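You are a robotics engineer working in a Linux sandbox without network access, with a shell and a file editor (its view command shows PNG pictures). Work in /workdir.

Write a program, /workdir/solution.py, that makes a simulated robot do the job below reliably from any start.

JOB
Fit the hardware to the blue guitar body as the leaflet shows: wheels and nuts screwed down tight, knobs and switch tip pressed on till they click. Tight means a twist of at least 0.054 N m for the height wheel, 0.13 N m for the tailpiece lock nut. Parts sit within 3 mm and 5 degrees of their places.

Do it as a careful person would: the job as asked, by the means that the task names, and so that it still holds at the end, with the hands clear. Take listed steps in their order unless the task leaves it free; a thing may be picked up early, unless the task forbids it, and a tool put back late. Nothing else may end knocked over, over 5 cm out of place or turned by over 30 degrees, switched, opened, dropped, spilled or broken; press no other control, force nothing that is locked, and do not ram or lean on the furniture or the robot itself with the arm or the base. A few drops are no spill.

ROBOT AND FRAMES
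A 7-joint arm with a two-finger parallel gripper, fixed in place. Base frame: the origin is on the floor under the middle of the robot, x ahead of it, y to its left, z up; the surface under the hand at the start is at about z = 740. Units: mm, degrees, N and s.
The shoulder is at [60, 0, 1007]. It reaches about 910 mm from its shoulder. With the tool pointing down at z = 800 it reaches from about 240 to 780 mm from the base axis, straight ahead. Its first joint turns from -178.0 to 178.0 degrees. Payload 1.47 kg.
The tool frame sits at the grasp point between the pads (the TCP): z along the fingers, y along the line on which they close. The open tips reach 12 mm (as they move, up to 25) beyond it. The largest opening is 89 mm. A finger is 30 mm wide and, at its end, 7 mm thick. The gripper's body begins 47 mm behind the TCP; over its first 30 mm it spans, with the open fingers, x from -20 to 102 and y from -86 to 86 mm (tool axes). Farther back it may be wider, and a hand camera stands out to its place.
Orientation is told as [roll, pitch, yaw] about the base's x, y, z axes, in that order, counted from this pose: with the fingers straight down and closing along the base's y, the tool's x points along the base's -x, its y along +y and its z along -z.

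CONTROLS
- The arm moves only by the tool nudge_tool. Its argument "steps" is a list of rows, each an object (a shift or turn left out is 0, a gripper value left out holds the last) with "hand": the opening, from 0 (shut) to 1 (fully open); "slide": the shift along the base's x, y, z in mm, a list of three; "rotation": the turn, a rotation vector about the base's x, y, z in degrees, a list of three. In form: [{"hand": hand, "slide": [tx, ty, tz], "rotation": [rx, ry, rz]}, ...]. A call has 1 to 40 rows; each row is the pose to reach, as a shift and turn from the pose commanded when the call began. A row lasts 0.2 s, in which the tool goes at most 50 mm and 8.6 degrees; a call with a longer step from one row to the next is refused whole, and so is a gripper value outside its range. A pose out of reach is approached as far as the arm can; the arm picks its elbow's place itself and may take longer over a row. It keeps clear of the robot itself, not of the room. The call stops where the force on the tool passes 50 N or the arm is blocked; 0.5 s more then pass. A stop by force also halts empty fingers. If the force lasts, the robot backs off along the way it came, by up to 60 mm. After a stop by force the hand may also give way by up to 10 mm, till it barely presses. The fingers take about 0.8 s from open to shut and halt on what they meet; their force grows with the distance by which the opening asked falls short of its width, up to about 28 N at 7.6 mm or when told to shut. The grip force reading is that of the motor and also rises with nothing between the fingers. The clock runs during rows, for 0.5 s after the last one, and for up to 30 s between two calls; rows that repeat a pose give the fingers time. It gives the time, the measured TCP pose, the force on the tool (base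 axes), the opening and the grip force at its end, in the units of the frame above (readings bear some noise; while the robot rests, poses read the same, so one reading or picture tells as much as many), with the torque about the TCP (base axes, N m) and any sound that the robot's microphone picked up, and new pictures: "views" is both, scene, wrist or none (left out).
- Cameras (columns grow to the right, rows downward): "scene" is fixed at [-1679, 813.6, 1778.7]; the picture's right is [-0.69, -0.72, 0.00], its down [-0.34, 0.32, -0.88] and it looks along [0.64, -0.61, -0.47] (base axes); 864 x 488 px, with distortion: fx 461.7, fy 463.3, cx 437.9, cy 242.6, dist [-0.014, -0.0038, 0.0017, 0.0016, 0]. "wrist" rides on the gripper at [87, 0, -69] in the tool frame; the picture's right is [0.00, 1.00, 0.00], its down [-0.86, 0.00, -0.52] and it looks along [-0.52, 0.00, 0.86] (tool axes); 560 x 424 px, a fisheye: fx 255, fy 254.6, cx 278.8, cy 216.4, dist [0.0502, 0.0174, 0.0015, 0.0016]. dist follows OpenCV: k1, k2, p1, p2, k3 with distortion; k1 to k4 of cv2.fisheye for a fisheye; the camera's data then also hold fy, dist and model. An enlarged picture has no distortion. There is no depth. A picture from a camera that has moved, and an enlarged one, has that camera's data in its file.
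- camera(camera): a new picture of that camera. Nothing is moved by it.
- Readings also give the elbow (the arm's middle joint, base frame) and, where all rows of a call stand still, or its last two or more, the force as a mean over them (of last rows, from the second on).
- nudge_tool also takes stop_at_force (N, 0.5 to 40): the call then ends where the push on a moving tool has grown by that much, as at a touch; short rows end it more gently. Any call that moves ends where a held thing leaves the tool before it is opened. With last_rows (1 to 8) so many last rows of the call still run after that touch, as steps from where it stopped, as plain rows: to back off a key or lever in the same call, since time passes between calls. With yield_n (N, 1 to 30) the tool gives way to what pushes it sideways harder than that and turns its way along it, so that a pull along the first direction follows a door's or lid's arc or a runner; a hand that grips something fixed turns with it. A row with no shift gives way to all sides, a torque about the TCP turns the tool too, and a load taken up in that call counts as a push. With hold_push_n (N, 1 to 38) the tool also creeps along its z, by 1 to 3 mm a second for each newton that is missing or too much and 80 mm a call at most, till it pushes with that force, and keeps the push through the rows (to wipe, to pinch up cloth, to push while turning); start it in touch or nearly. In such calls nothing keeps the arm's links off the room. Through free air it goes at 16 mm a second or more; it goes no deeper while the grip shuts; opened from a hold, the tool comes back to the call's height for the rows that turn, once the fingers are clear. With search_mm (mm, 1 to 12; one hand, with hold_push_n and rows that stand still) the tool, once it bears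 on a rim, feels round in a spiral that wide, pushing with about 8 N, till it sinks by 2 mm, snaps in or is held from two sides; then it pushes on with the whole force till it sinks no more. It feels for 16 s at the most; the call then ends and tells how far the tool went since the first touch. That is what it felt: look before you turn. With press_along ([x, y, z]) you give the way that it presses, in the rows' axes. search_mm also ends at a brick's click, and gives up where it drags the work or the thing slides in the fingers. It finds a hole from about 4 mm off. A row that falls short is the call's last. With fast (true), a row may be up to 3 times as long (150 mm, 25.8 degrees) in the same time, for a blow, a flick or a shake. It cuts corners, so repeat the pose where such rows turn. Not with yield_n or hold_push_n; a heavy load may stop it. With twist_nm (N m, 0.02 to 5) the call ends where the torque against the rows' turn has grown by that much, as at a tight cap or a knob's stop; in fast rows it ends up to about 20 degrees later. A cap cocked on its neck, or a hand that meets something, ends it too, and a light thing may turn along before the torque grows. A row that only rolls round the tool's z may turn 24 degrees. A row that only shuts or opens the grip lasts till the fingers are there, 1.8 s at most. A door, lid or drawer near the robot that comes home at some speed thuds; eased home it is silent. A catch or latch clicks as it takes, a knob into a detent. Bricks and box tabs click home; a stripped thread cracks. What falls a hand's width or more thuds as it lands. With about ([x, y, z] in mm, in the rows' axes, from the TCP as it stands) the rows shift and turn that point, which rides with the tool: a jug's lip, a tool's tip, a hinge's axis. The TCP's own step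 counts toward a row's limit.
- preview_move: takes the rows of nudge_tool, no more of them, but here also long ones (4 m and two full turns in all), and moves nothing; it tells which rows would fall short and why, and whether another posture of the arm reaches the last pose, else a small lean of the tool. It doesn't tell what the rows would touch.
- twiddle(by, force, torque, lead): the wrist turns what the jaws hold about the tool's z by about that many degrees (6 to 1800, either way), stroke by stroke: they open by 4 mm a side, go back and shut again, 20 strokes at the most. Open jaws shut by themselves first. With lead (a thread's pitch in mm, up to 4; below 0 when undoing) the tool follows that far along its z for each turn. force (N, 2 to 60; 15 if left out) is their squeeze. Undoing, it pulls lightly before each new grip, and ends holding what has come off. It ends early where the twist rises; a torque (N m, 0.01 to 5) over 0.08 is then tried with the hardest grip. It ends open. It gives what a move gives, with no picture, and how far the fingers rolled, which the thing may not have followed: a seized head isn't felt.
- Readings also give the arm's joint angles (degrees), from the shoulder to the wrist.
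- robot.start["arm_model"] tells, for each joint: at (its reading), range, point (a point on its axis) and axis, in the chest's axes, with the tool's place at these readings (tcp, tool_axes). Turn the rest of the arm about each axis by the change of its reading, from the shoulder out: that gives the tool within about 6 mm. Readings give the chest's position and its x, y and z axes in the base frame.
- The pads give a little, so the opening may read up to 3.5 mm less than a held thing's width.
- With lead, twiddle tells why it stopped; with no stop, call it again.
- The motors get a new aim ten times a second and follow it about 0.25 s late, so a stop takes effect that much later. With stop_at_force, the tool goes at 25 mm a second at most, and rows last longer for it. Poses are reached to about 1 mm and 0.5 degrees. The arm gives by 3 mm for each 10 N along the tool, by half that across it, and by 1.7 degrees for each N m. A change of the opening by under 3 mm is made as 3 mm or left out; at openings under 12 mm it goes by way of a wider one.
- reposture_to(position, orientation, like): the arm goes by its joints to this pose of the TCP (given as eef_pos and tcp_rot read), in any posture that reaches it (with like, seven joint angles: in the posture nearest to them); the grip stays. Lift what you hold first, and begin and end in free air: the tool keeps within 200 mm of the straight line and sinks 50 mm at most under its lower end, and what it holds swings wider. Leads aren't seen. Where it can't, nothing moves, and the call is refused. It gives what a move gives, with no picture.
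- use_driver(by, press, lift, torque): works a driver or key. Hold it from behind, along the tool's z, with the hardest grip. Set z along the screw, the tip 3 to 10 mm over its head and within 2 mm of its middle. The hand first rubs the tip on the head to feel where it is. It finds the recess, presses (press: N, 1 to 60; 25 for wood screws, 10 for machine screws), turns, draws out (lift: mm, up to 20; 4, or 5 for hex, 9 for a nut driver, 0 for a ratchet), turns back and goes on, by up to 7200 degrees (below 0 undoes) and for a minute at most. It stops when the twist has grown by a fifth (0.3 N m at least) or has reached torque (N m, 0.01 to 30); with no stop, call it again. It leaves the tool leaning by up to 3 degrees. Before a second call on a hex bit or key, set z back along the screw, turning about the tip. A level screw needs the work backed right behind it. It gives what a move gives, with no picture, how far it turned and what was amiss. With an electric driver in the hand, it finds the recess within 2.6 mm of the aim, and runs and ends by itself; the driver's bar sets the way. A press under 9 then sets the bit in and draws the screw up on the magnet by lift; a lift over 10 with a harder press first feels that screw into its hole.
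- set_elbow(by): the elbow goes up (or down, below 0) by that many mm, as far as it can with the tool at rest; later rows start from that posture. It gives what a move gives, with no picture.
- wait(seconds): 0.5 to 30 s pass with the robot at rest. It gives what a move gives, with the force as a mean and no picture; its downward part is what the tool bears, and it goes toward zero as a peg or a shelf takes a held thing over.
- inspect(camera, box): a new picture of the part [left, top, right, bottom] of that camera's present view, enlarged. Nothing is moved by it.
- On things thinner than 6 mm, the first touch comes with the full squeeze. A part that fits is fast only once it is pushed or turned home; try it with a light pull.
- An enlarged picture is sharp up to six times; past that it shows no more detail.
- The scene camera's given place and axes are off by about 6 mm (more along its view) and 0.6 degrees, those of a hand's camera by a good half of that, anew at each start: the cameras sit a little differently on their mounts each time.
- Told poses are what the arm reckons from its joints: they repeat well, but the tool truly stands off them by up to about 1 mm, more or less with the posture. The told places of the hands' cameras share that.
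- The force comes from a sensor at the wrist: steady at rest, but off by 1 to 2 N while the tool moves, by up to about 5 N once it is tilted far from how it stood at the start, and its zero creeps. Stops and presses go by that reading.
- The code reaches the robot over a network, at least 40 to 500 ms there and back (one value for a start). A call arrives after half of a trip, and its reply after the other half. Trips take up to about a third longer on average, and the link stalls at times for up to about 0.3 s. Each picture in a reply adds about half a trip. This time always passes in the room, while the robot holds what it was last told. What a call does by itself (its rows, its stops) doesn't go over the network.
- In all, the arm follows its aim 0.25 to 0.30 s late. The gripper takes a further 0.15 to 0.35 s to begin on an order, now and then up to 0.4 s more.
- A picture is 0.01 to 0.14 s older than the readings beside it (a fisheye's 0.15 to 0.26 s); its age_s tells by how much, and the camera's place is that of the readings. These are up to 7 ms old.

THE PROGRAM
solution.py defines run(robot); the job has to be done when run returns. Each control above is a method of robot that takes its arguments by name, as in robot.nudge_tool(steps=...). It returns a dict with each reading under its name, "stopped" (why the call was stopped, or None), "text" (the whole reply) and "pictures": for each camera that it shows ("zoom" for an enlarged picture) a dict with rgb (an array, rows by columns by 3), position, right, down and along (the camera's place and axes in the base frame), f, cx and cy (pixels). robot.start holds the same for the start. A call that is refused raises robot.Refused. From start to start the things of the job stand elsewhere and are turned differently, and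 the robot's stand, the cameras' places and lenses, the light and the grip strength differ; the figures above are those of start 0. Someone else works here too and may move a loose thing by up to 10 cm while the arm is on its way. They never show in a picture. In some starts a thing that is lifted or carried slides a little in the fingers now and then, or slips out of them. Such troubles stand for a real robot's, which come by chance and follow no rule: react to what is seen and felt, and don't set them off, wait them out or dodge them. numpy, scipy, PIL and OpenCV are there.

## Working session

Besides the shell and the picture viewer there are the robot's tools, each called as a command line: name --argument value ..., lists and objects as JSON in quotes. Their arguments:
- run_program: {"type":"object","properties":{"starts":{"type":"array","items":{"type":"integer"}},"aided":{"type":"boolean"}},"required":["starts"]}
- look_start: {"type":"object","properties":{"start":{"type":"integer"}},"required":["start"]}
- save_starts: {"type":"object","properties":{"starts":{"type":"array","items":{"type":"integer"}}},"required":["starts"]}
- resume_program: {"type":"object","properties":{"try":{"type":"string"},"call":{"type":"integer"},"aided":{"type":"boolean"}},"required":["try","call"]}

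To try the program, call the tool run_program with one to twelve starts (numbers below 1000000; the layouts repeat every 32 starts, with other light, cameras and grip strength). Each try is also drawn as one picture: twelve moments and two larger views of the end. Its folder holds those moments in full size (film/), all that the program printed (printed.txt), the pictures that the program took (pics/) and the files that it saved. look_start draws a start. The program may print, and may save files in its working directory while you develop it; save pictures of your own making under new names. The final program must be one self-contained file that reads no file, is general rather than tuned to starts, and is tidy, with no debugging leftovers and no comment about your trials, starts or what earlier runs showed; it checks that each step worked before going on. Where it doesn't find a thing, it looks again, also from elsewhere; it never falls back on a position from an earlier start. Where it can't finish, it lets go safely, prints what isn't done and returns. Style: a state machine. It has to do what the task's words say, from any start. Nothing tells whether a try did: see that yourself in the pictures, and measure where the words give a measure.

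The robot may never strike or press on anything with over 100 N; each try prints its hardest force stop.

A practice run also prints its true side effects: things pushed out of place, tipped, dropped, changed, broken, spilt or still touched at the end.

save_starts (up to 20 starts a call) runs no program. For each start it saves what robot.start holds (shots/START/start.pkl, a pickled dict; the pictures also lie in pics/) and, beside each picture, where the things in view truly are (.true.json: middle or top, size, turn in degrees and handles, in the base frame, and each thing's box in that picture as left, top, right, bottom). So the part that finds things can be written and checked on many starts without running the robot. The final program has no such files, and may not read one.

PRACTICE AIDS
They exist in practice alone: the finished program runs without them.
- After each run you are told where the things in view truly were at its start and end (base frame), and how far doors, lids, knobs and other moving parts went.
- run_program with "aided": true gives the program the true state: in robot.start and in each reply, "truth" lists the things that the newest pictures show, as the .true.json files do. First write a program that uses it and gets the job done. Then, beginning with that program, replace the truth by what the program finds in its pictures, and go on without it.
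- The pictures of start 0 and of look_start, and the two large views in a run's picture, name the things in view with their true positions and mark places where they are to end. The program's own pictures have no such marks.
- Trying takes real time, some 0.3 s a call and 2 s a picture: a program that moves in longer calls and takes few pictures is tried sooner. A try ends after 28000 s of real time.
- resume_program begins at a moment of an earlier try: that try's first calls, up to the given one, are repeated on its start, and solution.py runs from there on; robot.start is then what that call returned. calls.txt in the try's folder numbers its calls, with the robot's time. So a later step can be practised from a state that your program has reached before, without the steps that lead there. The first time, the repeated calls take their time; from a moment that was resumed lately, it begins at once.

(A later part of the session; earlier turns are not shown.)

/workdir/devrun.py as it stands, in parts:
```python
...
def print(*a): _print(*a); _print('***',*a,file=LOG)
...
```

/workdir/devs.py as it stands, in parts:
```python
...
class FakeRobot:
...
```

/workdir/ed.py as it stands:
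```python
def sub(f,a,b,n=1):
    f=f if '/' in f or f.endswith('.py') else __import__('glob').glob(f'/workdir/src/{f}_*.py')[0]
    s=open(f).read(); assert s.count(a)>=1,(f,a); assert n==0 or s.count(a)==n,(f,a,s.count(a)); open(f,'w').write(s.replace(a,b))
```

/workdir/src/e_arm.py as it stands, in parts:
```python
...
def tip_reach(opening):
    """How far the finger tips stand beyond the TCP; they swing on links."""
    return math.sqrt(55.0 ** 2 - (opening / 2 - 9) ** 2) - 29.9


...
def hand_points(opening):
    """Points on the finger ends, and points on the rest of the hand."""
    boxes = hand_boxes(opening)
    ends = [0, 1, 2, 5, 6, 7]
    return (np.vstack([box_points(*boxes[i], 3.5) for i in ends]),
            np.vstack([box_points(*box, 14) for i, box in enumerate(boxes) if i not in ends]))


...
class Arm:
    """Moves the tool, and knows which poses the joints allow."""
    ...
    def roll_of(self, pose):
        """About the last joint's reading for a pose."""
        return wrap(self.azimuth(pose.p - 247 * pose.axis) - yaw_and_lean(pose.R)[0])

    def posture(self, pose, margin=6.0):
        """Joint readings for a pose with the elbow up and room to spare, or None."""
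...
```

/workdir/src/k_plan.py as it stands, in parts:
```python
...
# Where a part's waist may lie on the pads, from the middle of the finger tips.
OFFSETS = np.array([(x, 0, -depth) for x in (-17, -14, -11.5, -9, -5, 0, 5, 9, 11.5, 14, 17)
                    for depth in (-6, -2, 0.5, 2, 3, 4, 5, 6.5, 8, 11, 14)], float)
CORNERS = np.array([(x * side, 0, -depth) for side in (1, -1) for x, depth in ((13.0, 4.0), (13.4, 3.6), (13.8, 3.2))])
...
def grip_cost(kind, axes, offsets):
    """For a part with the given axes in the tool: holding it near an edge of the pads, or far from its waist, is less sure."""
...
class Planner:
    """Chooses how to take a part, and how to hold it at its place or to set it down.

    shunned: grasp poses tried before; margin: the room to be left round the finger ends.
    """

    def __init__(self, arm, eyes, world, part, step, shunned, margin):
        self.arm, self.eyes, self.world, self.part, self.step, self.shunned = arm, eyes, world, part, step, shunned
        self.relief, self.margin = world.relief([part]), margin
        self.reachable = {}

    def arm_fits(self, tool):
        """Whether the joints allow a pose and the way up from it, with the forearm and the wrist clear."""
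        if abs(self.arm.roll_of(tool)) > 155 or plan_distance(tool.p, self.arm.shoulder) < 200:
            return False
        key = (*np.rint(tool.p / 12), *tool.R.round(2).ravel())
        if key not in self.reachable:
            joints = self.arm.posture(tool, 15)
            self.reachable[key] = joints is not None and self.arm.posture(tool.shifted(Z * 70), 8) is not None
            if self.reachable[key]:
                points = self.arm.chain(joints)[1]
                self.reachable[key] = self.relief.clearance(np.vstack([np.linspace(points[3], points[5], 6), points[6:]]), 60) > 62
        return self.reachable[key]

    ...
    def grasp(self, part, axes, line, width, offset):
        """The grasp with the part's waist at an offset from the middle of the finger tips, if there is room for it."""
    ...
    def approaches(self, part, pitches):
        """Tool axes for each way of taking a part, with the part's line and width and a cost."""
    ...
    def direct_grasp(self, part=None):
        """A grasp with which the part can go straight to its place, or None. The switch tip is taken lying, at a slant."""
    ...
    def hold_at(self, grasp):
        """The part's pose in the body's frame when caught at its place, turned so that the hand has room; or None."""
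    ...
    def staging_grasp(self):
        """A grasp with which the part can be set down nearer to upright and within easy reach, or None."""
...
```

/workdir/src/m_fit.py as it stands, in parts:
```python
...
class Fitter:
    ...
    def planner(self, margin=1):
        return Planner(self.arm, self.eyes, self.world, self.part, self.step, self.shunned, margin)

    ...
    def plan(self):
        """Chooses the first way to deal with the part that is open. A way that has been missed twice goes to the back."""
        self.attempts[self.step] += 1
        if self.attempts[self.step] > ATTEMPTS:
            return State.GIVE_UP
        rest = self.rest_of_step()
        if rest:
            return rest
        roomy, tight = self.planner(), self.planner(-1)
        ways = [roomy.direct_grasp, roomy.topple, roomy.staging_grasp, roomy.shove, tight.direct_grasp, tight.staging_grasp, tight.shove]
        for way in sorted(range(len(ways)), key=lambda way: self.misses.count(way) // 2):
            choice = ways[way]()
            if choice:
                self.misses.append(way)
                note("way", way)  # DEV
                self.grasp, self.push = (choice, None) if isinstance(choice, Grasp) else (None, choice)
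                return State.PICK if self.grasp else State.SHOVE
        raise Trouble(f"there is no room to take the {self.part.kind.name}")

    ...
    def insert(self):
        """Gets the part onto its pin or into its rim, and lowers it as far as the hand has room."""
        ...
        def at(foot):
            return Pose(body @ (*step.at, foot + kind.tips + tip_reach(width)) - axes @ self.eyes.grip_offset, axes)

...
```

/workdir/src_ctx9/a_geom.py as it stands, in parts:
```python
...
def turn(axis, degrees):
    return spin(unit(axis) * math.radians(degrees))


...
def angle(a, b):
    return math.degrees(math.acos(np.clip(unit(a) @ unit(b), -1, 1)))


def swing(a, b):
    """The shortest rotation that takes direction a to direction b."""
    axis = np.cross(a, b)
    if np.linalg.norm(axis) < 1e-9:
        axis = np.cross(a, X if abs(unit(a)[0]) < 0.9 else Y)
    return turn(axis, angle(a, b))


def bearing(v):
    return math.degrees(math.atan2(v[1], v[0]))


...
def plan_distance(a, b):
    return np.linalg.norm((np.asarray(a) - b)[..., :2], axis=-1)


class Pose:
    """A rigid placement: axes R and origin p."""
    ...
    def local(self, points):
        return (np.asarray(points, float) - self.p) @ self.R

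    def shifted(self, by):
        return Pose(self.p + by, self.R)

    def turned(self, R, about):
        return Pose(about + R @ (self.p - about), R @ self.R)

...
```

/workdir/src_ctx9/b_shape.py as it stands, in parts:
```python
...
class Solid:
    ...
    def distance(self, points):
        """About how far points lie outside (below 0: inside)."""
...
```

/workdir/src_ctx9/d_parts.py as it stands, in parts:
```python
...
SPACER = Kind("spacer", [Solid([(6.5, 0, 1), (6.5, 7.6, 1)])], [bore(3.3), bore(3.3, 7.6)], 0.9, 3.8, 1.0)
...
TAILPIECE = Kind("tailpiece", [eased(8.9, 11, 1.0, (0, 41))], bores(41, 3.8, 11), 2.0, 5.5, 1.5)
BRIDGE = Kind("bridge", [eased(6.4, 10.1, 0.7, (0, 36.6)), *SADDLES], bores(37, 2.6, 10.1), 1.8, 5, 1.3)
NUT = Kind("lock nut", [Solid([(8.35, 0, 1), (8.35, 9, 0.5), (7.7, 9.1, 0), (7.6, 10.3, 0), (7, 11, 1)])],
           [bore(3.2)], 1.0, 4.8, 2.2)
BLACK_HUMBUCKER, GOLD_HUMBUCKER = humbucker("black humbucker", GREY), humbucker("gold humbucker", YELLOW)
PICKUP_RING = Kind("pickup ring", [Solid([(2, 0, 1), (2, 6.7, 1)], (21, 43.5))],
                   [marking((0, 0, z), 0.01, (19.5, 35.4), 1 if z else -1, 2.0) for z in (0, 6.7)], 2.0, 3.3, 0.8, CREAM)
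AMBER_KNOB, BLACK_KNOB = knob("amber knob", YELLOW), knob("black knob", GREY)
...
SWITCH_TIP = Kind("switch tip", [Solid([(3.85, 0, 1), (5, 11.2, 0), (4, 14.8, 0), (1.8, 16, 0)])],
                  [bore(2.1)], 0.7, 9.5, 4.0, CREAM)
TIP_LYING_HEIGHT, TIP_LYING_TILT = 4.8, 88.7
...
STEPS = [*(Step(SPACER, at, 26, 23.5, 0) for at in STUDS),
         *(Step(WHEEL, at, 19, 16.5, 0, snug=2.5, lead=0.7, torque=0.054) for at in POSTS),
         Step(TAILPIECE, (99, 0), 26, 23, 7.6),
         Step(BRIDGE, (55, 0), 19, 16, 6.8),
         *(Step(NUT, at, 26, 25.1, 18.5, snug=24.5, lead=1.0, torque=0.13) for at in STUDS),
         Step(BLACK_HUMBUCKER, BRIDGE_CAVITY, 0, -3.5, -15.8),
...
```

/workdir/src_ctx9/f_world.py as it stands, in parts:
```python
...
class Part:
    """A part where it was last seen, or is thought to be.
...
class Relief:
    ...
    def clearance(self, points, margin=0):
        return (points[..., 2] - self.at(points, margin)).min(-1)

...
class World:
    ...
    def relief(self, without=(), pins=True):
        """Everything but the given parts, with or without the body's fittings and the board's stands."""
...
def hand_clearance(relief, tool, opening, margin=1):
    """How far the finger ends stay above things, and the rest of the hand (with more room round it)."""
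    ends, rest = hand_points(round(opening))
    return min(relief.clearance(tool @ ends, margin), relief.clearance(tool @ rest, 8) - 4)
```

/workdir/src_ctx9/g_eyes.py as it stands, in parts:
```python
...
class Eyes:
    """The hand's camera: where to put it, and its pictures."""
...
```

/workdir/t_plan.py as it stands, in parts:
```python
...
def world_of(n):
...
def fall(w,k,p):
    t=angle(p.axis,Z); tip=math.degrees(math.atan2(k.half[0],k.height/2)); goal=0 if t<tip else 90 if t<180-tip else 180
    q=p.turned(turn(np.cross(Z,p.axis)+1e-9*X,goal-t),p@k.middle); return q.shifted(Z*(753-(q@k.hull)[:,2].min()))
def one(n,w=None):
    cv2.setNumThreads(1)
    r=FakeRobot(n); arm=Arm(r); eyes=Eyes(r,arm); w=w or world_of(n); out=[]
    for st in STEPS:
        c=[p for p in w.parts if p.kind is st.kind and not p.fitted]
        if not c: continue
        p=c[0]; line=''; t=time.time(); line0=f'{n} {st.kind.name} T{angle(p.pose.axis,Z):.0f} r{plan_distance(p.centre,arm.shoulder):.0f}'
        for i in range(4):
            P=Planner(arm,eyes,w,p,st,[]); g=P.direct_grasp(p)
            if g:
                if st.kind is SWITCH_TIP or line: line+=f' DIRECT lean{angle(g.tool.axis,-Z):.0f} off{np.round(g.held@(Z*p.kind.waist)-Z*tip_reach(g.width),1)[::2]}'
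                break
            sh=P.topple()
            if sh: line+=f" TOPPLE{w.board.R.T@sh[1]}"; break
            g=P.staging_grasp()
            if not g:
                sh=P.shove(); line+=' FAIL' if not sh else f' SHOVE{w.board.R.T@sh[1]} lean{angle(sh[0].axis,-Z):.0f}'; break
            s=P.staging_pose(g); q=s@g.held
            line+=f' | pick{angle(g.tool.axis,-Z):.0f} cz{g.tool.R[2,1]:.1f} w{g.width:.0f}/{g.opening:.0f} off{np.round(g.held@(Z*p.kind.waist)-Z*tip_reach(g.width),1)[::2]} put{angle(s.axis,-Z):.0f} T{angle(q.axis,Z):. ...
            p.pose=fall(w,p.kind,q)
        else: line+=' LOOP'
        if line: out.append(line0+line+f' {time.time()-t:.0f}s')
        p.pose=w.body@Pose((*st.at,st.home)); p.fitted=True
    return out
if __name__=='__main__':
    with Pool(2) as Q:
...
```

```bash
cd /workdir; sed -i 's/Planner(arm,eyes,w,p,st,\[\])/Planner(arm,eyes,w,p,st,[],1)/' t_plan.py; cat > t_mc.py <<'P'
from t_plan import *
def rest_near_wall(w,k,rng,mode,side,along,gap):
    """side: 0 back,1 front,2 tail end,3 head end"""
    out=w.board.R@np.array([(0,1,0),(0,-1,0),(1,0,0),(-1,0,0)][side],float); t=np.cross(Z,out)
    e=w.board@np.array([(along,175,0),(along,-175,0),(450,along,0),(-450,along,0)][side],float)
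    R=turn(Z,rng.uniform(0,360))
    if not k.round and rng.random()<.6: R=turn(Z,bearing(t)+90+rng.normal(0,6)+180*rng.integers(2))
    if mode=='side': R=R@turn(Y,88.7 if k is SWITCH_TIP else 90)
    if mode=='down': R=R@turn(Y,180)
    if mode=='lean': R=turn(t,rng.uniform(35,55) if k.round else rng.uniform(12,35))@R
    p=Pose(e+out*70,R); p=p.shifted(Z*(w.bench-(p@k.hull)[:,2].min()))
    wall=np.array([e+t*a-Z*z for a in np.arange(-70,70,1.) for z in (0,3,6,9,12.5)])
    for i in range(400):
        if k.distance(p.local(wall)).min()<gap: break
        p=p.shifted(-out*.25)
    return p
def case(seed):
    cv2.setNumThreads(1); rng=np.random.default_rng(seed); n=int(rng.integers(16)); w=world_of(n)
    r=FakeRobot(n); arm=Arm(r); eyes=Eyes(r,arm)
    k=KK[rng.integers(len(KK))]; st=[s for s in STEPS if s.kind is k][0]
    for s in STEPS[:STEPS.index(st)]:
        c=[p for p in w.parts if p.kind is s.kind and not p.fitted]
        if c: c[0].pose=w.body@Pose((*s.at,s.home)); c[0].fitted=True
    c=[p for p in w.parts if p.kind is k and not p.fitted]
    if c: w.parts.remove(c[0])
    for _ in range(200):
        mode=rng.choice(['up','up','side','down','lean']) if k is not SWITCH_TIP else 'side'
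        if k in (SPACER,TAILPIECE,PICKUP_RING) and mode=='down': mode='up'
        if k is SWITCH_TIP: side=rng.choice([1,2]); along=rng.uniform(366,450) if side==1 else rng.uniform(-170,60)
        elif k.round: side=rng.integers(2); along=rng.uniform(95,345)
        else: side=rng.choice([0,1,1,3]); along=rng.uniform(-450,-150) if side<2 else rng.uniform(-170,170)
        gap=-.6 if mode=='lean' else rng.choice([-.7,0,1,3,8])
        p=Part(k,rest_near_wall(w,k,rng,mode,side,along,gap)); h=p.pose@k.hull
        if w.board.local(p.centre)[1]>-206 and w.board.local(p.centre)[1]<208 and all(np.linalg.norm(q.centre-p.centre)>k.radius+q.kind.radius+3 for q in w.parts) and w.leaflet.local(h)[:,1].max()<-3 or abs(w.leaflet.local(p.centre)[0])>240 and abs(w.board.local(p.centre)[1])<206 and all(np.linalg.norm(q.centre-p.centre)>k.radius+q.kind.radius+3 for q in w.parts): break
    w.parts.append(p); t=time.time()
    line=f'{seed} L{n} {k.name} {mode} gap{gap} {w.board.local(p.centre)[:2].round()} T{angle(p.pose.axis,Z):.0f} r{plan_distance(p.centre,arm.shoulder):.0f}:'; tags=[]
    for i in range(5):
        A,B=(Planner(arm,eyes,w,p,st,[],m) for m in (1,-1))
        for j,f in enumerate([A.direct_grasp,A.topple,A.staging_grasp,A.shove,B.direct_grasp,B.staging_grasp,B.shove]):
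            g=f()
            if g: break
        if not g: line+=' FAIL'; tags.append('FAIL'); break
        tags.append(str(j))
        if isinstance(g,Push):
            line+=f' PUSH{j} {(w.board.R.T@g.shift)[:2].round()} lean{angle(g.tool.axis,-Z):.0f}'
            if j==1: break
            p.pose=p.pose.shifted(g.shift*[1,1,0]*.7); continue
        if g.direct: line+=f' D{j}'; break
        s=g.refuge; q=s@g.held
        line+=f' |{j} pick{angle(g.tool.axis,-Z):.0f} cz{g.tool.R[2,1]:.1f} w{g.width:.0f}/{g.opening:.0f} off{np.round(g.held@(Z*k.waist)-Z*tip_reach(g.width),1)[::2]} put{angle(s.axis,-Z):.0f} T{angle(q.axis,Z):.0f} drop{(q@k.hull)[:,2].min()-753:.1f}'
        p.pose=fall(w,k,q)
    else: tags.append('LOOP'); line+=' LOOP'
    return '-'.join(tags),line+f' {time.time()-t:.0f}s'
KK=[NUT,NUT,NUT,AMBER_KNOB,AMBER_KNOB,BLACK_KNOB,SWITCH_TIP,BRIDGE,TAILPIECE,GOLD_HUMBUCKER]
if os.environ.get('KK'): KK=eval(os.environ['KK'])
if __name__=='__main__':
    a,b=map(int,sys.argv[1:3])
    with Pool(2) as Q: R=Q.map(case,range(a,b),1)
    print(collections.Counter(t for t,_ in R))
    for t,l in R:
        if set(t)-set('02-') or len(sys.argv)>3: print(l)
P
sed -i '1a import os' t_mc.py; export OMP_NUM_THREADS=1 OPENBLAS_NUM_THREADS=1; time ./py t_mc.py 0 200
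```

```text
Counter({'2-0': 97, '2-2-0': 34, '0': 24, 'FAIL': 17, '2-2-2-0': 7, '3-0': 4, '3-2-0': 3, '5-0': 3, '3-3-0': 3, '3-2-1': 3, '2-1': 2, '3-3-2-0': 1, '2-2-2-2-2-LOOP': 1, '3-3-5-0': 1})
5 L10 tailpiece up gap-0.7 [-435.  187.] T0 r773: PUSH3 [23. 19.] lean30 PUSH3 [23. 19.] lean30 |2 pick30 cz0.0 w18/27 off[-11.5  -3. ] put24 T6 drop0.0 D0 2s
11 L2 lock nut down gap3.0 [245. 186.] T180 r777: FAIL 1s
12 L9 lock nut lean gap-0.6 [ 142. -183.] T42 r250: FAIL 3s
13 L14 tailpiece lean gap-0.6 [-319.  185.] T31 r661: FAIL 3s
14 L2 tailpiece up gap0.0 [-239. -184.] T0 r419: PUSH3 [ 21. -21.] lean30 |2 pick60 cz0.0 w18/27 off[-11.5   6. ] put54 T6 drop0.0 D0 2s
16 L8 black knob lean gap-0.6 [119. 183.] T47 r632: FAIL 3s
17 L11 tailpiece up gap-0.7 [-151.  185.] T0 r568: FAIL 2s
20 L14 lock nut up gap0.0 [125. 183.] T0 r638: FAIL 3s
25 L8 lock nut lean gap-0.6 [149. 184.] T35 r638: FAIL 2s
27 L0 switch tip side gap0.0 [ 369. -181.] T89 r430: |2 pick0 cz0.0 w16/29 off[14. -4.] put0 T90 drop-0.0 |2 pick0 cz0.0 w10/19 off[-0. -4.] put0 T90 drop0.0 |2 pick0 cz0.0 w10/19 off[ 0. -4.] put0 T90 drop0.0 |2 pick0 cz0.0 w10/19 off[-0. -4.] put0 T90 drop0.0 |2 pick0 cz0.0 w10/19 off[ 0. -4.] put0 T90 drop0.0 LOOP 4s
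28 L10 tailpiece up gap-0.7 [-230. -188.] T0 r356: PUSH3 [ 24. -18.] lean0 D0 1s
44 L10 lock nut lean gap-0.6 [196. 183.] T38 r631: |5 pick20 cz0.0 w17/22 off[-11.5  -5. ] put42 T16 drop0.6 D0 2s
55 L15 tailpiece up gap3.0 [-166. -189.] T0 r383: PUSH3 [ 27. -14.] lean0 |2 pick50 cz0.0 w18/27 off[-9.  6.] put48 T2 drop0.0 D0 2s
72 L15 tailpiece up gap-0.7 [-381.  187.] T0 r814: FAIL 1s
74 L3 tailpiece up gap3.0 [-247. -187.] T0 r333: PUSH3 [-28. -10.] lean0 PUSH3 [-21. -21.] lean0 D0 2s
75 L10 lock nut up gap0.0 [261. 183.] T0 r650: |5 pick20 cz0.0 w17/26 off[-11.5  -0.5] put12 T8 drop0.0 D0 2s
76 L9 tailpiece up gap8.0 [-468.  -94.] T0 r645: PUSH3 [-20. -22.] lean0 D0 1s
87 L9 black knob up gap3.0 [ 138. -190.] T0 r242: FAIL 5s
100 L12 tailpiece up gap1.0 [-276. -194.] T0 r279: PUSH3 [ 25. -16.] lean30 |2 pick10 cz-0.0 w18/27 off[ 0. -2.] put6 T4 drop0.0 D0 2s
103 L8 amber knob up gap1.0 [141. 188.] T0 r641: FAIL 4s
104 L11 tailpiece side gap8.0 [-431. -196.] T90 r408: |2 pick0 cz-0.0 w11/16 off[-14.   -6.5] put6 T84 drop-0.0 PUSH1 [21.  8.] lean0 1s
108 L0 tailpiece side gap1.0 [-264. -184.] T90 r390: PUSH3 [-29.  -9.] lean30 |2 pick20 cz0.0 w11/16 off[5. 6.] put20 T90 drop-0.0 PUSH1 [ -6. -21.] lean0 3s
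117 L2 tailpiece up gap8.0 [-269.  194.] T0 r778: PUSH3 [-29.   8.] lean30 PUSH3 [25. 17.] lean30 |5 pick30 cz0.0 w18/75 off[-17.  -5.] put24 T6 drop0.0 D0 1s
122 L13 tailpiece up gap-0.7 [-337.  184.] T0 r780: FAIL 1s
123 L0 switch tip side gap-0.7 [ 455. -112.] T89 r541: FAIL 2s
125 L7 tailpiece up gap3.0 [-333. -193.] T0 r399: PUSH3 [-14. -26.] lean0 D0 1s
127 L8 lock nut down gap8.0 [170. 191.] T180 r650: FAIL 3s
136 L15 lock nut down gap0.0 [124. 183.] T180 r741: FAIL 2s
137 L7 tailpiece up gap-0.7 [-322. -184.] T0 r396: PUSH3 [ 26. -14.] lean30 PUSH3 [-21. -22.] lean0 D0 2s
146 L14 tailpiece side gap1.0 [-322. -189.] T90 r349: PUSH3 [-24. -18.] lean0 |2 pick0 cz0.0 w11/20 off[ 0.  -6.5] put6 T84 drop-0.0 PUSH1 [-17. -14.] lean0 2s
152 L10 lock nut up gap-0.7 [107. 183.] T0 r613: FAIL 2s
156 L15 lock nut up gap-0.7 [119. 182.] T0 r739: FAIL 1s
159 L14 tailpiece side gap3.0 [-341. -186.] T90 r366: PUSH3 [-29.  -9.] lean0 |2 pick0 cz0.0 w11/16 off[ 0.  -0.5] put6 T84 drop-0.0 PUSH1 [-17. -14.] lean0 2s
163 L7 tailpiece side gap8.0 [-333. -191.] T90 r400: |2 pick0 cz0.0 w11/16 off[ 9.  -0.5] put6 T84 drop-0.0 PUSH1 [-18. -13.] lean0 1s
164 L8 lock nut up gap3.0 [187. 186.] T0 r649: FAIL 2s
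179 L15 gold humbucker up gap0.0 [-474.  157.] T0 r833: |5 pick50 cz0.0 w38/47 off[-11.5   6. ] put48 T2 drop0.0 D0 1s
194 L15 tailpiece up gap1.0 [-170. -186.] T0 r387: PUSH3 [-28.  -9.] lean0 PUSH3 [-22. -21.] lean0 D0 2s
196 L4 tailpiece up gap-0.7 [-232. -189.] T0 r344: PUSH3 [-24. -18.] lean0 D0 1s
real	1m51.249s
user	3m30.692s
sys	0m2.017s
```

```bash
cd /workdir; python3 - <<'P'
s=open('t_mc.py').read()
s=s.replace("def case(seed):\n    cv2","def make(seed):\n    cv2").replace("    w.parts.append(p); t=time.time()\n","    w.parts.append(p); return n,w,arm,eyes,k,st,p,mode,gap\ndef case(seed):\n    n,w,arm,eyes,k,st,p,mode,gap=make(seed); t=time.time()\n")
open('t_mc.py','w').write(s)
P
cat > t_why.py <<'P'
from t_mc import *
for seed in map(int,sys.argv[1:]):
    n,w,arm,eyes,k,st,p,mode,gap=make(seed); P=Planner(arm,eyes,w,p,st,[],-1)
    print(seed,k.name,mode,w.board.local(p.centre).round(1),'leaflet',w.leaflet.local(p.centre).round(0),'shoulder',w.board.local(arm.shoulder).round())
    C=collections.Counter(); best=[]
    for axes,line,width,cost in P.approaches(p,range(-60,61,10)):
        held=axes.T@swing(line,axes[:,1])@p.pose.R; gc=grip_cost(k,held,OFFSETS)
        for off in OFFSETS[gc<np.inf]:
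            waist=p.pose@(Z*k.waist); tool=Pose(waist-axes@(off+Z*tip_reach(width)),axes)
            op=width+5; ends,rest=hand_points(round(op))
            e=P.relief.clearance(tool@ends,-1)
            if e<.5: C['ends']+=1; continue
            pts=tool@rest; c=pts[:,2]-P.relief.at(pts,8)-4
            if c.min()<.5:
                i=c.argmin(); b=w.board.local(pts[i]); C['rest '+('leaflet' if b[1]>195 else 'body')]+=1; best.append((c.min(),rest[i].round(),b.round(),angle(tool.axis,-Z),off,P.arm_fits(tool))); continue
            if abs(arm.roll_of(tool))>155: C['roll']+=1; continue
            if plan_distance(tool.p,arm.shoulder)<200: C['near']+=1; continue
            if arm.posture(tool,15) is None: C['posture']+=1; continue
            if arm.posture(tool.shifted(Z*70),8) is None: C['posture up']+=1; continue
            if not P.arm_fits(tool): C['forearm']+=1; continue
            C['ok']+=1
    print(C)
    for b in sorted([b for b in best if b[-1]],key=lambda b:-b[0])[:4]: print('  ',*b)
P
export OMP_NUM_THREADS=1 OPENBLAS_NUM_THREADS=1; time ./py t_why.py 11 12 13 16 17 20 25 87 103 123 127 136 152 156 164
```

```text
11 lock nut down [245.4 186.3  -7.5] leaflet [112. -53.   6.] shoulder [ -23. -543.  254.]
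Counter({'ends': 6912, 'rest leaflet': 4, 'rest body': 4})
12 lock nut lean [ 142.3 -182.7   -3.3] leaflet [  20. -424.   10.] shoulder [  85. -426.  254.]
Counter({'ends': 16476, 'rest body': 336, 'posture': 132, 'roll': 80})
   -4.862741926316289 [102.  34. -47.] [204. -94.  43.] 14.08679621208818 [14.  0. -2.] True
   -5.290303173206439 [102.  34. -47.] [204. -91.  43.] 14.08679621208818 [11.5  0.  -2. ] True
   -5.832670056823417 [102.  34. -47.] [204. -94.  42.] 14.08679621208818 [14.  0. -3.] True
   -6.260231303713567 [102.  34. -47.] [204. -91.  42.] 14.08679621208818 [11.5  0.  -3. ] True
13 tailpiece lean [-318.5  185.1   -3.3] leaflet [-400.  -81.   10.] shoulder [ -65. -426.  254.]
Counter({'ends': 11704, 'posture up': 5, 'posture': 1})
16 black knob lean [118.5 182.7   0.9] leaflet [ 38. -30.  14.] shoulder [  27. -443.  254.]
Counter({'ends': 7916, 'rest body': 514, 'rest leaflet': 406, 'roll': 52})
   -4.994588022374842 [102.  21. -47.] [139. 267. 106.] 20.00000000036689 [-14.   0.  -2.] True
   -9.049326360366422 [-18. -39. -20.] [ 80. 161.  39.] 20.00000000036689 [-11.5   0.   -2. ] True
   -9.989018981151048 [-18. -39. -20.] [ 80. 162.  38.] 20.00000000036689 [-11.5   0.   -3. ] True
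   -10.078255174216793 [102.  21. -47.] [139. 267. 101.] 20.00000000036689 [-11.5   0.   -6.5] True
17 tailpiece up [-150.7  185.    -7.5] leaflet [-204.  -45.    6.] shoulder [ -65. -376.  254.]
Counter({'ends': 13438})
20 lock nut up [125.4 183.2  -7.5] leaflet [ 43. -52.   6.] shoulder [ -65. -426.  254.]
Counter({'ends': 17498, 'rest body': 38, 'rest leaflet': 26, 'roll': 8})
   -7.263951448873513 [-18. -35. -29.] [ 90. 161.  41.] 20.000000000294857 [-14.    0.   -0.5] True
   -8.1145678938924 [ 18.  39. -25.] [ 91. 161.  40.] 10.000000000639867 [14.   0.  -0.5] True
   -8.673490380051135 [-18. -35. -29.] [ 90. 162.  39.] 20.000000000294857 [-14.   0.  -2.] True
   -9.591779523409286 [ 18.  39. -25.] [ 91. 161.  38.] 10.000000000639867 [14.  0. -2.] True
25 lock nut lean [149.1 183.9  -3.7] leaflet [ 68. -26.   9.] shoulder [  27. -443.  254.]
Counter({'ends': 10500, 'rest body': 238, 'rest leaflet': 64, 'roll': 12})
   -14.921282808066508 [-18. -35. -20.] [114. 160.  33.] 20.00000000040037 [-9.  0. -2.] True
   -15.59223106743866 [102.  48. -47.] [197. 266. 100.] 20.00000000040037 [-11.5   0.   -2. ] True
   -15.860975428850907 [-18. -35. -20.] [114. 161.  32.] 20.00000000040037 [-9.  0. -3.] True
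   -18.326666667318023 [102.  48. -47.] [197. 265.  98.] 20.00000000040037 [-9.  0. -4.] True
87 black knob up [ 138.1 -190.3   -6. ] leaflet [  15. -431.    7.] shoulder [  85. -426.  254.]
Counter({'ends': 23066, 'rest body': 683, 'posture': 228, 'roll': 95})
   -10.559130920174084 [-18. -45. -25.] [ 167. -150.   37.] 20.000000000294857 [-14.   0.  -2.] True
   -11.498823540959165 [-18. -45. -25.] [ 167. -151.   37.] 20.000000000294857 [-14.   0.  -3.] True
   -12.438516161744246 [-18. -45. -25.] [ 167. -151.   36.] 20.000000000294857 [-14.   0.  -4.] True
   -13.378208782529327 [-18. -45. -25.] [ 167. -151.   35.] 20.000000000294857 [-14.   0.  -5.] True
103 amber knob up [140.5 188.2  -6. ] leaflet [ 59. -22.   7.] shoulder [  27. -443.  254.]
Counter({'ends': 18390, 'rest body': 175, 'rest leaflet': 26, 'roll': 5})
   -16.9262333046687 [-18. -39. -20.] [102. 161.  31.] 20.000000000294857 [-5.   0.  -0.5] True
   -21.503514650895 [102.  34. -47.] [175. 270.  99.] 20.000000000294857 [-11.5   0.   -0.5] True
   -22.35856415415799 [102.  48. -47.] [189. 268.  99.] 20.000000000294857 [-9.   0.  -0.5] True
   -23.76810308533561 [102.  34. -47.] [175. 269.  97.] 20.000000000294857 [-9.  0. -2.] True
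123 switch tip side [ 455.3 -111.9   -8.1] leaflet [ 349. -363.    5.] shoulder [  27. -443.  254.]
Counter({'ends': 28984, 'ok': 45, 'rest body': 1})
   -19.621740295243058 [102.  -7. -57.] [ 340. -120.   -4.] 40.00000000009658 [17.  0. -5.] True
127 lock nut down [169.8 191.2  -7.5] leaflet [ 88. -17.   6.] shoulder [  27. -443.  254.]
Counter({'ends': 16882, 'rest body': 83, 'rest leaflet': 3, 'posture': 1, 'roll': 1})
   -23.925499012259138 [102.  48. -47.] [218. 267.  97.] 20.000000000294857 [-5.   0.  -0.5] True
   -25.33503794343676 [102.  48. -47.] [218. 268.  96.] 20.000000000294857 [-5.  0. -2.] True
   -30.151647170308024 [-18. -35. -11.] [143. 157.  18.] 40.00000000009657 [-14.    0.   -0.5] True
   -31.75861458754946 [-18. -35. -11.] [143. 155.  16.] 40.00000000009657 [-11.5   0.   -0.5] True
136 lock nut down [124.1 183.2  -7.5] leaflet [ 20. -51.   6.] shoulder [ -22. -543.  254.]
Counter({'ends': 9506, 'rest body': 78, 'rest leaflet': 24})
   -1.6203878259545945 [-18. -52. -38.] [ 72. 160.  46.] 20.000000000294857 [-14.   0.  -5.] True
   -5.863951448905368 [-18. -35. -29.] [ 89. 161.  42.] 20.000000000294857 [-14.    0.   -0.5] True
   -6.714567894099105 [ 18.  52. -25.] [ 77. 158.  41.] 10.000000000639867 [14.   0.  -0.5] True
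   -7.27349038008299 [-18. -35. -29.] [ 89. 162.  41.] 20.000000000294857 [-14.   0.  -2.] True
152 lock nut up [107.4 182.5  -7.5] leaflet [ 25. -44.   6.] shoulder [  35. -426.  254.]
Counter({'ends': 18706, 'rest body': 29, 'rest leaflet': 21, 'roll': 8})
   -9.613183000836216 [-18.  12. -29.] [119. 161.  38.] 20.000000000294857 [-14.   0.  -3.] True
   -11.022721932013837 [-18.  12. -25.] [119. 162.  37.] 20.000000000294857 [-14.    0.   -0.5] True
   -12.432260863191459 [-18.  12. -25.] [119. 162.  36.] 20.000000000294857 [-14.   0.  -2.] True
   -16.576234539202233 [-18.  12. -20.] [119. 161.  31.] 20.000000000294857 [-11.5   0.   -0.5] True
156 lock nut up [119.3 182.5  -7.5] leaflet [ 16. -52.   6.] shoulder [ -22. -543.  254.]
Counter({'ends': 9566, 'rest body': 29, 'rest leaflet': 13})
   -8.98249911742289 [102. -48. -47.] [ 71. 282.  82.] 10.000000000639867 [-11.5   0.   -0.5] True
   -9.613183000836216 [-18. -35. -29.] [ 84. 161.  38.] 20.000000000294857 [-14.   0.  -3.] True
   -10.459710746939777 [102. -48. -47.] [ 71. 282.  81.] 10.000000000639867 [-11.5   0.   -2. ] True
   -10.576587276420582 [ 18.  39. -25.] [ 85. 161.  37.] 10.000000000639867 [14.  0. -3.] True
164 lock nut up [186.6 186.2  -7.5] leaflet [105. -20.   6.] shoulder [  27. -443.  254.]
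Counter({'ends': 16950, 'rest body': 18, 'rest leaflet': 2})
   -23.957419806875805 [102.  34. -47.] [221. 266.  97.] 20.000000000294857 [-9.   0.  -0.5] True
   -30.366958738053427 [102.  48. -47.] [235. 267.  96.] 20.000000000294857 [-9.  0. -2.] True
real	0m26.729s
user	0m26.416s
sys	0m0.082s
```

```bash
cd /workdir; cat > /tmp/e.py <<'P'
import sys; sys.path.insert(0,'/workdir')
from ed import sub
sub('f','''    ends, rest = hand_points(round(opening))
    return min(relief.clearance(tool @ ends, margin), relief.clearance(tool @ rest, 8) - 4)''','''    ends, rest = hand_points(round(opening))
    wider = 8 if margin else 3
    return min(relief.clearance(tool @ ends, margin), relief.clearance(tool @ rest, wider) - wider / 2)''')
sub('k','''        if abs(self.arm.roll_of(tool)) > 155 or plan_distance''','''        spare = 15 if self.margin else 3
        if abs(self.arm.roll_of(tool)) > self.arm.limits[6, 1] - spare or plan_distance''')
sub('k','''            joints = self.arm.posture(tool, 15)
            self.reachable[key] = joints is not None and self.arm.posture(tool.shifted(Z * 70), 8) is not None''','''            joints = self.arm.posture(tool, spare)
            self.reachable[key] = joints is not None and self.arm.posture(tool.shifted(Z * 70), spare / 2) is not None''')
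sub('k','for x in (-17, -14, -11.5, -9, -5, 0, 5, 9, 11.5, 14, 17)','for x in (-17, -14, -13, -11.5, -9, -5, 0, 5, 9, 11.5, 13, 14, 17)')
sub('k','for depth in (-6, -2, 0.5, 2, 3, 4, 5, 6.5, 8, 11, 14)','for depth in (-6, -2, 0.5, 1.4, 2, 3, 4, 5, 6.5, 8, 11, 14)')
sub('k','margin: the room to be left round the finger ends.','margin: 1 leaves room round the hand and at the joints\' ends, 0 hardly any.')
sub('m','self.planner(-1)','self.planner(0)')
sub('t_mc.py','for m in (1,-1)','for m in (1,0)')
sub('t_plan.py',"    q=p.turned(turn(np.cross(Z,p.axis)+1e-9*X,goal-t),p@k.middle); return","    goal=88.7 if k is SWITCH_TIP and goal==90 else goal\n    q=p.turned(turn(np.cross(Z,p.axis)+1e-9*X,goal-t),p@k.middle)\n    if k is SWITCH_TIP: return q.shifted(Z*(753+TIP_LYING_HEIGHT-(q@k.middle)[2]))\n    return")
sub('t_why.py','[],-1)','[],0)'); sub('t_why.py','tool@ends,-1','tool@ends,0'); sub('t_why.py','at(pts,8)-4','at(pts,3)-1.5'); sub('t_why.py','>155','>172'); sub('t_why.py','posture(tool,15)','posture(tool,3)'); sub('t_why.py','(Z*70),8)','(Z*70),1.5)')
P
python3 /tmp/e.py; export OMP_NUM_THREADS=1 OPENBLAS_NUM_THREADS=1; time ./py t_mc.py 0 200 | grep -v "PUSH3.*D0\|PUSH1"
```

```text
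Counter({'2-0': 97, '2-2-0': 34, '0': 26, 'FAIL': 8, '2-2-2-0': 7, '5-0': 6, '3-0': 4, '3-2-0': 3, '4': 3, '3-3-0': 3, '3-2-1': 3, '2-1': 2, '3-3-2-0': 1, '2-2-2-2-2-LOOP': 1, '3-3-FAIL': 1, '5-2-2-0': 1})
11 L2 lock nut down gap3.0 [245. 186.] T180 r777: FAIL 2s
12 L9 lock nut lean gap-0.6 [ 142. -183.] T42 r250: |5 pick0 cz0.0 w17/26 off[ 9. -5.] put24 T18 drop1.0 D0 2s
13 L14 tailpiece lean gap-0.6 [-319.  185.] T31 r661: FAIL 3s
16 L8 black knob lean gap-0.6 [119. 183.] T47 r632: |5 pick20 cz0.0 w25/34 off[-11.5  -8. ] put54 T13 drop0.0 D0 2s
17 L11 tailpiece up gap-0.7 [-151.  185.] T0 r568: FAIL 2s
20 L14 lock nut up gap0.0 [125. 183.] T0 r638: D4 2s
25 L8 lock nut lean gap-0.6 [149. 184.] T35 r638: |5 pick0 cz0.0 w17/26 off[ 9. -3.] put24 T11 drop0.0 D0 2s
27 L0 switch tip side gap0.0 [ 369. -181.] T89 r430: |2 pick0 cz0.0 w16/29 off[13. -4.] put0 T90 drop-0.0 |2 pick0 cz0.0 w10/19 off[ 0. -4.] put0 T89 drop0.0 |2 pick0 cz0.0 w10/19 off[-0. -4.] put0 T89 drop0.0 |2 pick0 cz0.0 w10/19 off[ 0. -4.] put0 T89 drop0.0 |2 pick0 cz0.0 w10/19 off[ 0. -4.] put0 T89 drop0.0 LOOP 3s
44 L10 lock nut lean gap-0.6 [196. 183.] T38 r631: |5 pick0 cz0.0 w17/22 off[11.5 -5. ] put24 T14 drop0.5 D0 2s
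72 L15 tailpiece up gap-0.7 [-381.  187.] T0 r814: FAIL 1s
87 L9 black knob up gap3.0 [ 138. -190.] T0 r242: D4 3s
103 L8 amber knob up gap1.0 [141. 188.] T0 r641: D4 2s
117 L2 tailpiece up gap8.0 [-269.  194.] T0 r778: PUSH3 [-29.   8.] lean30 PUSH3 [25. 17.] lean30 FAIL 2s
122 L13 tailpiece up gap-0.7 [-337.  184.] T0 r780: FAIL 1s
123 L0 switch tip side gap-0.7 [ 455. -112.] T89 r541: FAIL 2s
127 L8 lock nut down gap8.0 [170. 191.] T180 r650: FAIL 4s
136 L15 lock nut down gap0.0 [124. 183.] T180 r741: |5 pick20 cz0.0 w17/26 off[-11.5  -3. ] put12 T148 drop0.4 |2 pick10 cz-0.0 w17/26 off[-5. -2.] put60 T110 drop2.0 |2 pick0 cz0.0 w17/26 off[-11.5  -6.5] put60 T30 drop0.0 D0 3s
152 L10 lock nut up gap-0.7 [107. 183.] T0 r613: |5 pick20 cz0.0 w17/26 off[-11.5  -2. ] put12 T8 drop0.0 D0 3s
156 L15 lock nut up gap-0.7 [119. 182.] T0 r739: |5 pick20 cz0.0 w17/26 off[-11.5  -2. ] put12 T8 drop0.0 D0 1s
164 L8 lock nut up gap3.0 [187. 186.] T0 r649: FAIL 3s
real	1m51.292s
user	3m35.785s
sys	0m1.814s
```

```bash
cd /workdir; export OMP_NUM_THREADS=1 OPENBLAS_NUM_THREADS=1; ./py t_why.py 11 127 164 123 13; cat > t_x.py <<'P'
from t_mc import *
n,w,arm,eyes,k,st,p,mode,gap=make(27)
P=Planner(arm,eyes,w,p,st,[],1); g=P.staging_grasp(); q=g.refuge@g.held; print(w.board.local(q.p),q.axis, [w.board.local(s).round() for s in P.free_spots])
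lying = Pose([*q.p[:2], w.board.p[2] + TIP_LYING_HEIGHT], swing(q.axis, q.axis * [1, 1, 0]) @ q.R)
print([bool(P.direct_grasp(Part(SWITCH_TIP, lying.turned(turn(Z, a), lying.p)))) for a in (-12,-6,0,6, 12)])
f=fall(w,k,q); print(f.p-lying.p, f.axis, [bool(P.direct_grasp(Part(SWITCH_TIP, f.turned(turn(Z, a), f.p)))) for a in (-12,-6,0,6, 12)])
P
./py t_x.py
```

```text
11 lock nut down [245.4 186.3  -7.5] leaflet [112. -53.   6.] shoulder [ -23. -543.  254.]
Counter({'ends': 9104})
127 lock nut down [169.8 191.2  -7.5] leaflet [ 88. -17.   6.] shoulder [  27. -443.  254.]
Counter({'ends': 22498, 'rest body': 116, 'rest leaflet': 2})
   -11.425499012259138 [102.  48. -47.] [218. 267.  97.] 20.000000000294857 [-5.   0.  -0.5] True
   -12.271222370965688 [102.  48. -47.] [218. 268.  96.] 20.000000000294857 [-5.   0.  -1.4] True
   -18.197538478383876 [102. -34. -47.] [204.  76.  27.] 20.000000000294857 [ 5.   0.  -0.5] True
   -18.53399238388363 [-18. -39. -25.] [142. 146.  27.] 40.00000000009657 [-11.5   0.   -0.5] True
164 lock nut up [186.6 186.2  -7.5] leaflet [105. -20.   6.] shoulder [  27. -443.  254.]
Counter({'ends': 22582, 'rest body': 31, 'rest leaflet': 3})
   -11.457419806875805 [102.  34. -47.] [221. 266.  97.] 20.000000000294857 [-9.   0.  -0.5] True
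   -12.303143165582355 [102.  34. -47.] [221. 266.  96.] 20.000000000294857 [-9.   0.  -1.4] True
   -12.866958738053427 [102.  21. -47.] [207. 267.  96.] 20.000000000294857 [-9.  0. -2.] True
   -18.229459273136058 [102.  -7. -47.] [193.  74.  27.] 20.000000000294857 [ 9.   0.  -0.5] True
123 switch tip side [ 455.3 -111.9   -8.1] leaflet [ 349. -363.    5.] shoulder [  27. -443.  254.]
Counter({'ends': 37268, 'ok': 48})
13 tailpiece lean [-318.5  185.1   -3.3] leaflet [-400.  -81.   10.] shoulder [ -65. -426.  254.]
Counter({'ends': 15188})
[348.61  -9.01   5.  ] [-0.34  0.94 -0.  ] [array([340.,  -5.,   0.]), array([280.,  -5.,   0.]), array([315.,  50.,   0.]), array([270.,  90.,   0.]), array([385.,  35.,   0.]), array([360.,  90.,   0.]), array([-235., -120.,    0.]), array([-235.,  -60.,    0.])]
[True, False, False, False, True]
[-0.    0.   -0.18] [-0.34  0.94  0.02] [True, False, False, False, True]
```

```bash
cd /workdir; export OMP_NUM_THREADS=1 OPENBLAS_NUM_THREADS=1; cat >> t_x.py <<'P'
for a0 in (-12,0,12):
  part=Part(SWITCH_TIP, f.turned(turn(Z, a0), f.p))
  for axes, line, width, cost in P.approaches(part, (55, -55, 60, -60, 50, -50)):
    lean = angle(axes[:, 2], -part.pose.axis)
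    if angle(line, axes[:, 1]) > 0.5 or not (lean<42 and abs(line[2])<.1): continue
    for off in CORNERS[[0,3]]:
        waist=part.pose@(Z*k.waist); tool=Pose(waist-axes@(off+Z*tip_reach(width)),axes)
        g=P.grasp(part,axes,line,width,off)
        ends,rest=hand_points(19); pts=tool@rest; c=pts[:,2]-P.relief.at(pts,8)-4; i=c.argmin()
        if P.relief.clearance(tool@ends,1)>-3: print(a0,round(lean),off,round(arm.roll_of(tool)),'ends',P.relief.clearance(tool@ends,1).round(1),'rest',c.min().round(1),rest[i],w.board.local(pts[i]).round(),P.arm_fits(tool),arm.posture(tool,0),bool(g),g and bool(P.hold_at(g)))
P
./py t_x.py
```

```text
[348.61  -9.01   5.  ] [-0.34  0.94 -0.  ] [array([340.,  -5.,   0.]), array([280.,  -5.,   0.]), array([315.,  50.,   0.]), array([270.,  90.,   0.]), array([385.,  35.,   0.]), array([360.,  90.,   0.]), array([-235., -120.,    0.]), array([-235.,  -60.,    0.])]
[True, False, False, False, True]
[-0.    0.   -0.18] [-0.34  0.94  0.02] [True, False, False, False, True]
-12 34 [-13.   0.  -4.] 113 ends 0.0 rest -13.6 [-54.    58.   -89.17] [215.  19.  34.] True [ 29.57  44.95  -0.27  93.91 -51.58  76.29 140.86] False None
-12 29 [-13.   0.  -4.] 114 ends 0.2 rest -23.6 [-54.    58.   -89.17] [214.  20.  24.] False [ 31.23  48.1   -0.29  91.07 -53.66  80.86 142.39] False None
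-12 39 [-13.   0.  -4.] 111 ends -0.1 rest 4.0 [ -54.     58.   -101.33] [210.  23.  52.] True [ 27.78  42.03  -0.26  96.58 -49.33  71.73 138.97] False None
-12 34 [13.  0. -4.] -67 ends 0.0 rest -65.6 [102. -48. -67.] [214.  32. -18.] True [ 29.54  44.93  -0.27  93.9  -51.53  76.23 -39.2 ] False None
-12 29 [13.  0. -4.] -66 ends 0.2 rest -76.3 [102. -48. -67.] [216.  31. -28.] False [ 31.2   48.08  -0.29  91.06 -53.61  80.8  -37.66] False None
-12 39 [13.  0. -4.] -69 ends -0.1 rest -54.8 [102. -48. -67.] [213.  33.  -7.] True [ 27.75  42.01  -0.26  96.57 -49.27  71.67 -41.09] False None
0 34 [-13.   0.  -4.] 102 ends 0.0 rest -13.6 [-54.    58.   -89.17] [212. -10.  34.] True [ 29.7   38.66  -0.31 105.52 -60.97  67.08 141.12] False None
0 29 [-13.   0.  -4.] 104 ends 0.2 rest -23.6 [-54.    45.11 -89.17] [216.   3.  24.] False [ 31.57  41.43  -0.32 103.54 -63.22  71.72 143.63] False None
0 39 [-13.   0.  -4.] 101 ends -0.1 rest -3.8 [-54.    58.   -89.17] [215. -11.  44.] True [ 27.68  36.27  -0.31 107.14 -58.5   62.66 138.26] False None
0 34 [13.  0. -4.] -78 ends 0.0 rest -71.4 [102. -48. -57.] [216.   0. -23.] True [ 29.67  38.66  -0.31 105.49 -60.91  67.01 -38.95] False None
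0 29 [13.  0. -4.] -76 ends 0.2 rest -76.3 [102.   -34.29 -67.  ] [216.  15. -28.] False [ 31.54  41.42  -0.32 103.52 -63.16  71.65 -36.43] False None
0 39 [13.  0. -4.] -79 ends -0.1 rest -61.2 [102. -48. -57.] [214.   1. -13.] True [ 27.65  36.26  -0.31 107.11 -58.43  62.61 -41.82] False None
12 34 [-13.   0.  -4.] 91 ends 0.0 rest -13.6 [-54.    58.   -89.17] [215. -38.  34.] True [ 28.67  33.27  -0.33 115.28 -72.56  58.82 142.53] False None
12 29 [-13.   0.  -4.] 92 ends 0.2 rest -23.6 [-54.    45.11 -89.17] [216. -25.  24.] False [ 30.8   35.61  -0.33 114.24 -74.91  63.55 145.91] False None
12 39 [-13.   0.  -4.] 89 ends -0.1 rest 4.0 [ -54.     32.22 -101.33] [215. -11.  52.] True [ 26.44  31.26  -0.33 116.1  -69.66  54.21 138.64] False None
12 34 [13.  0. -4.] -89 ends 0.0 rest -65.6 [102.   -20.57 -67.  ] [215.   1. -18.] True [ 28.64  33.26  -0.33 115.24 -72.48  58.75 -37.55] False None
12 29 [13.  0. -4.] -88 ends 0.2 rest -76.3 [102.   -20.57 -67.  ] [217.   0. -28.] False [ 30.77  35.59  -0.33 114.21 -74.85  63.48 -34.17] False None
12 39 [13.  0. -4.] -91 ends -0.1 rest -61.2 [102. -48. -57.] [215. -27. -13.] True [ 26.42  31.26  -0.33 116.06 -69.57  54.15 -41.46] False None
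```

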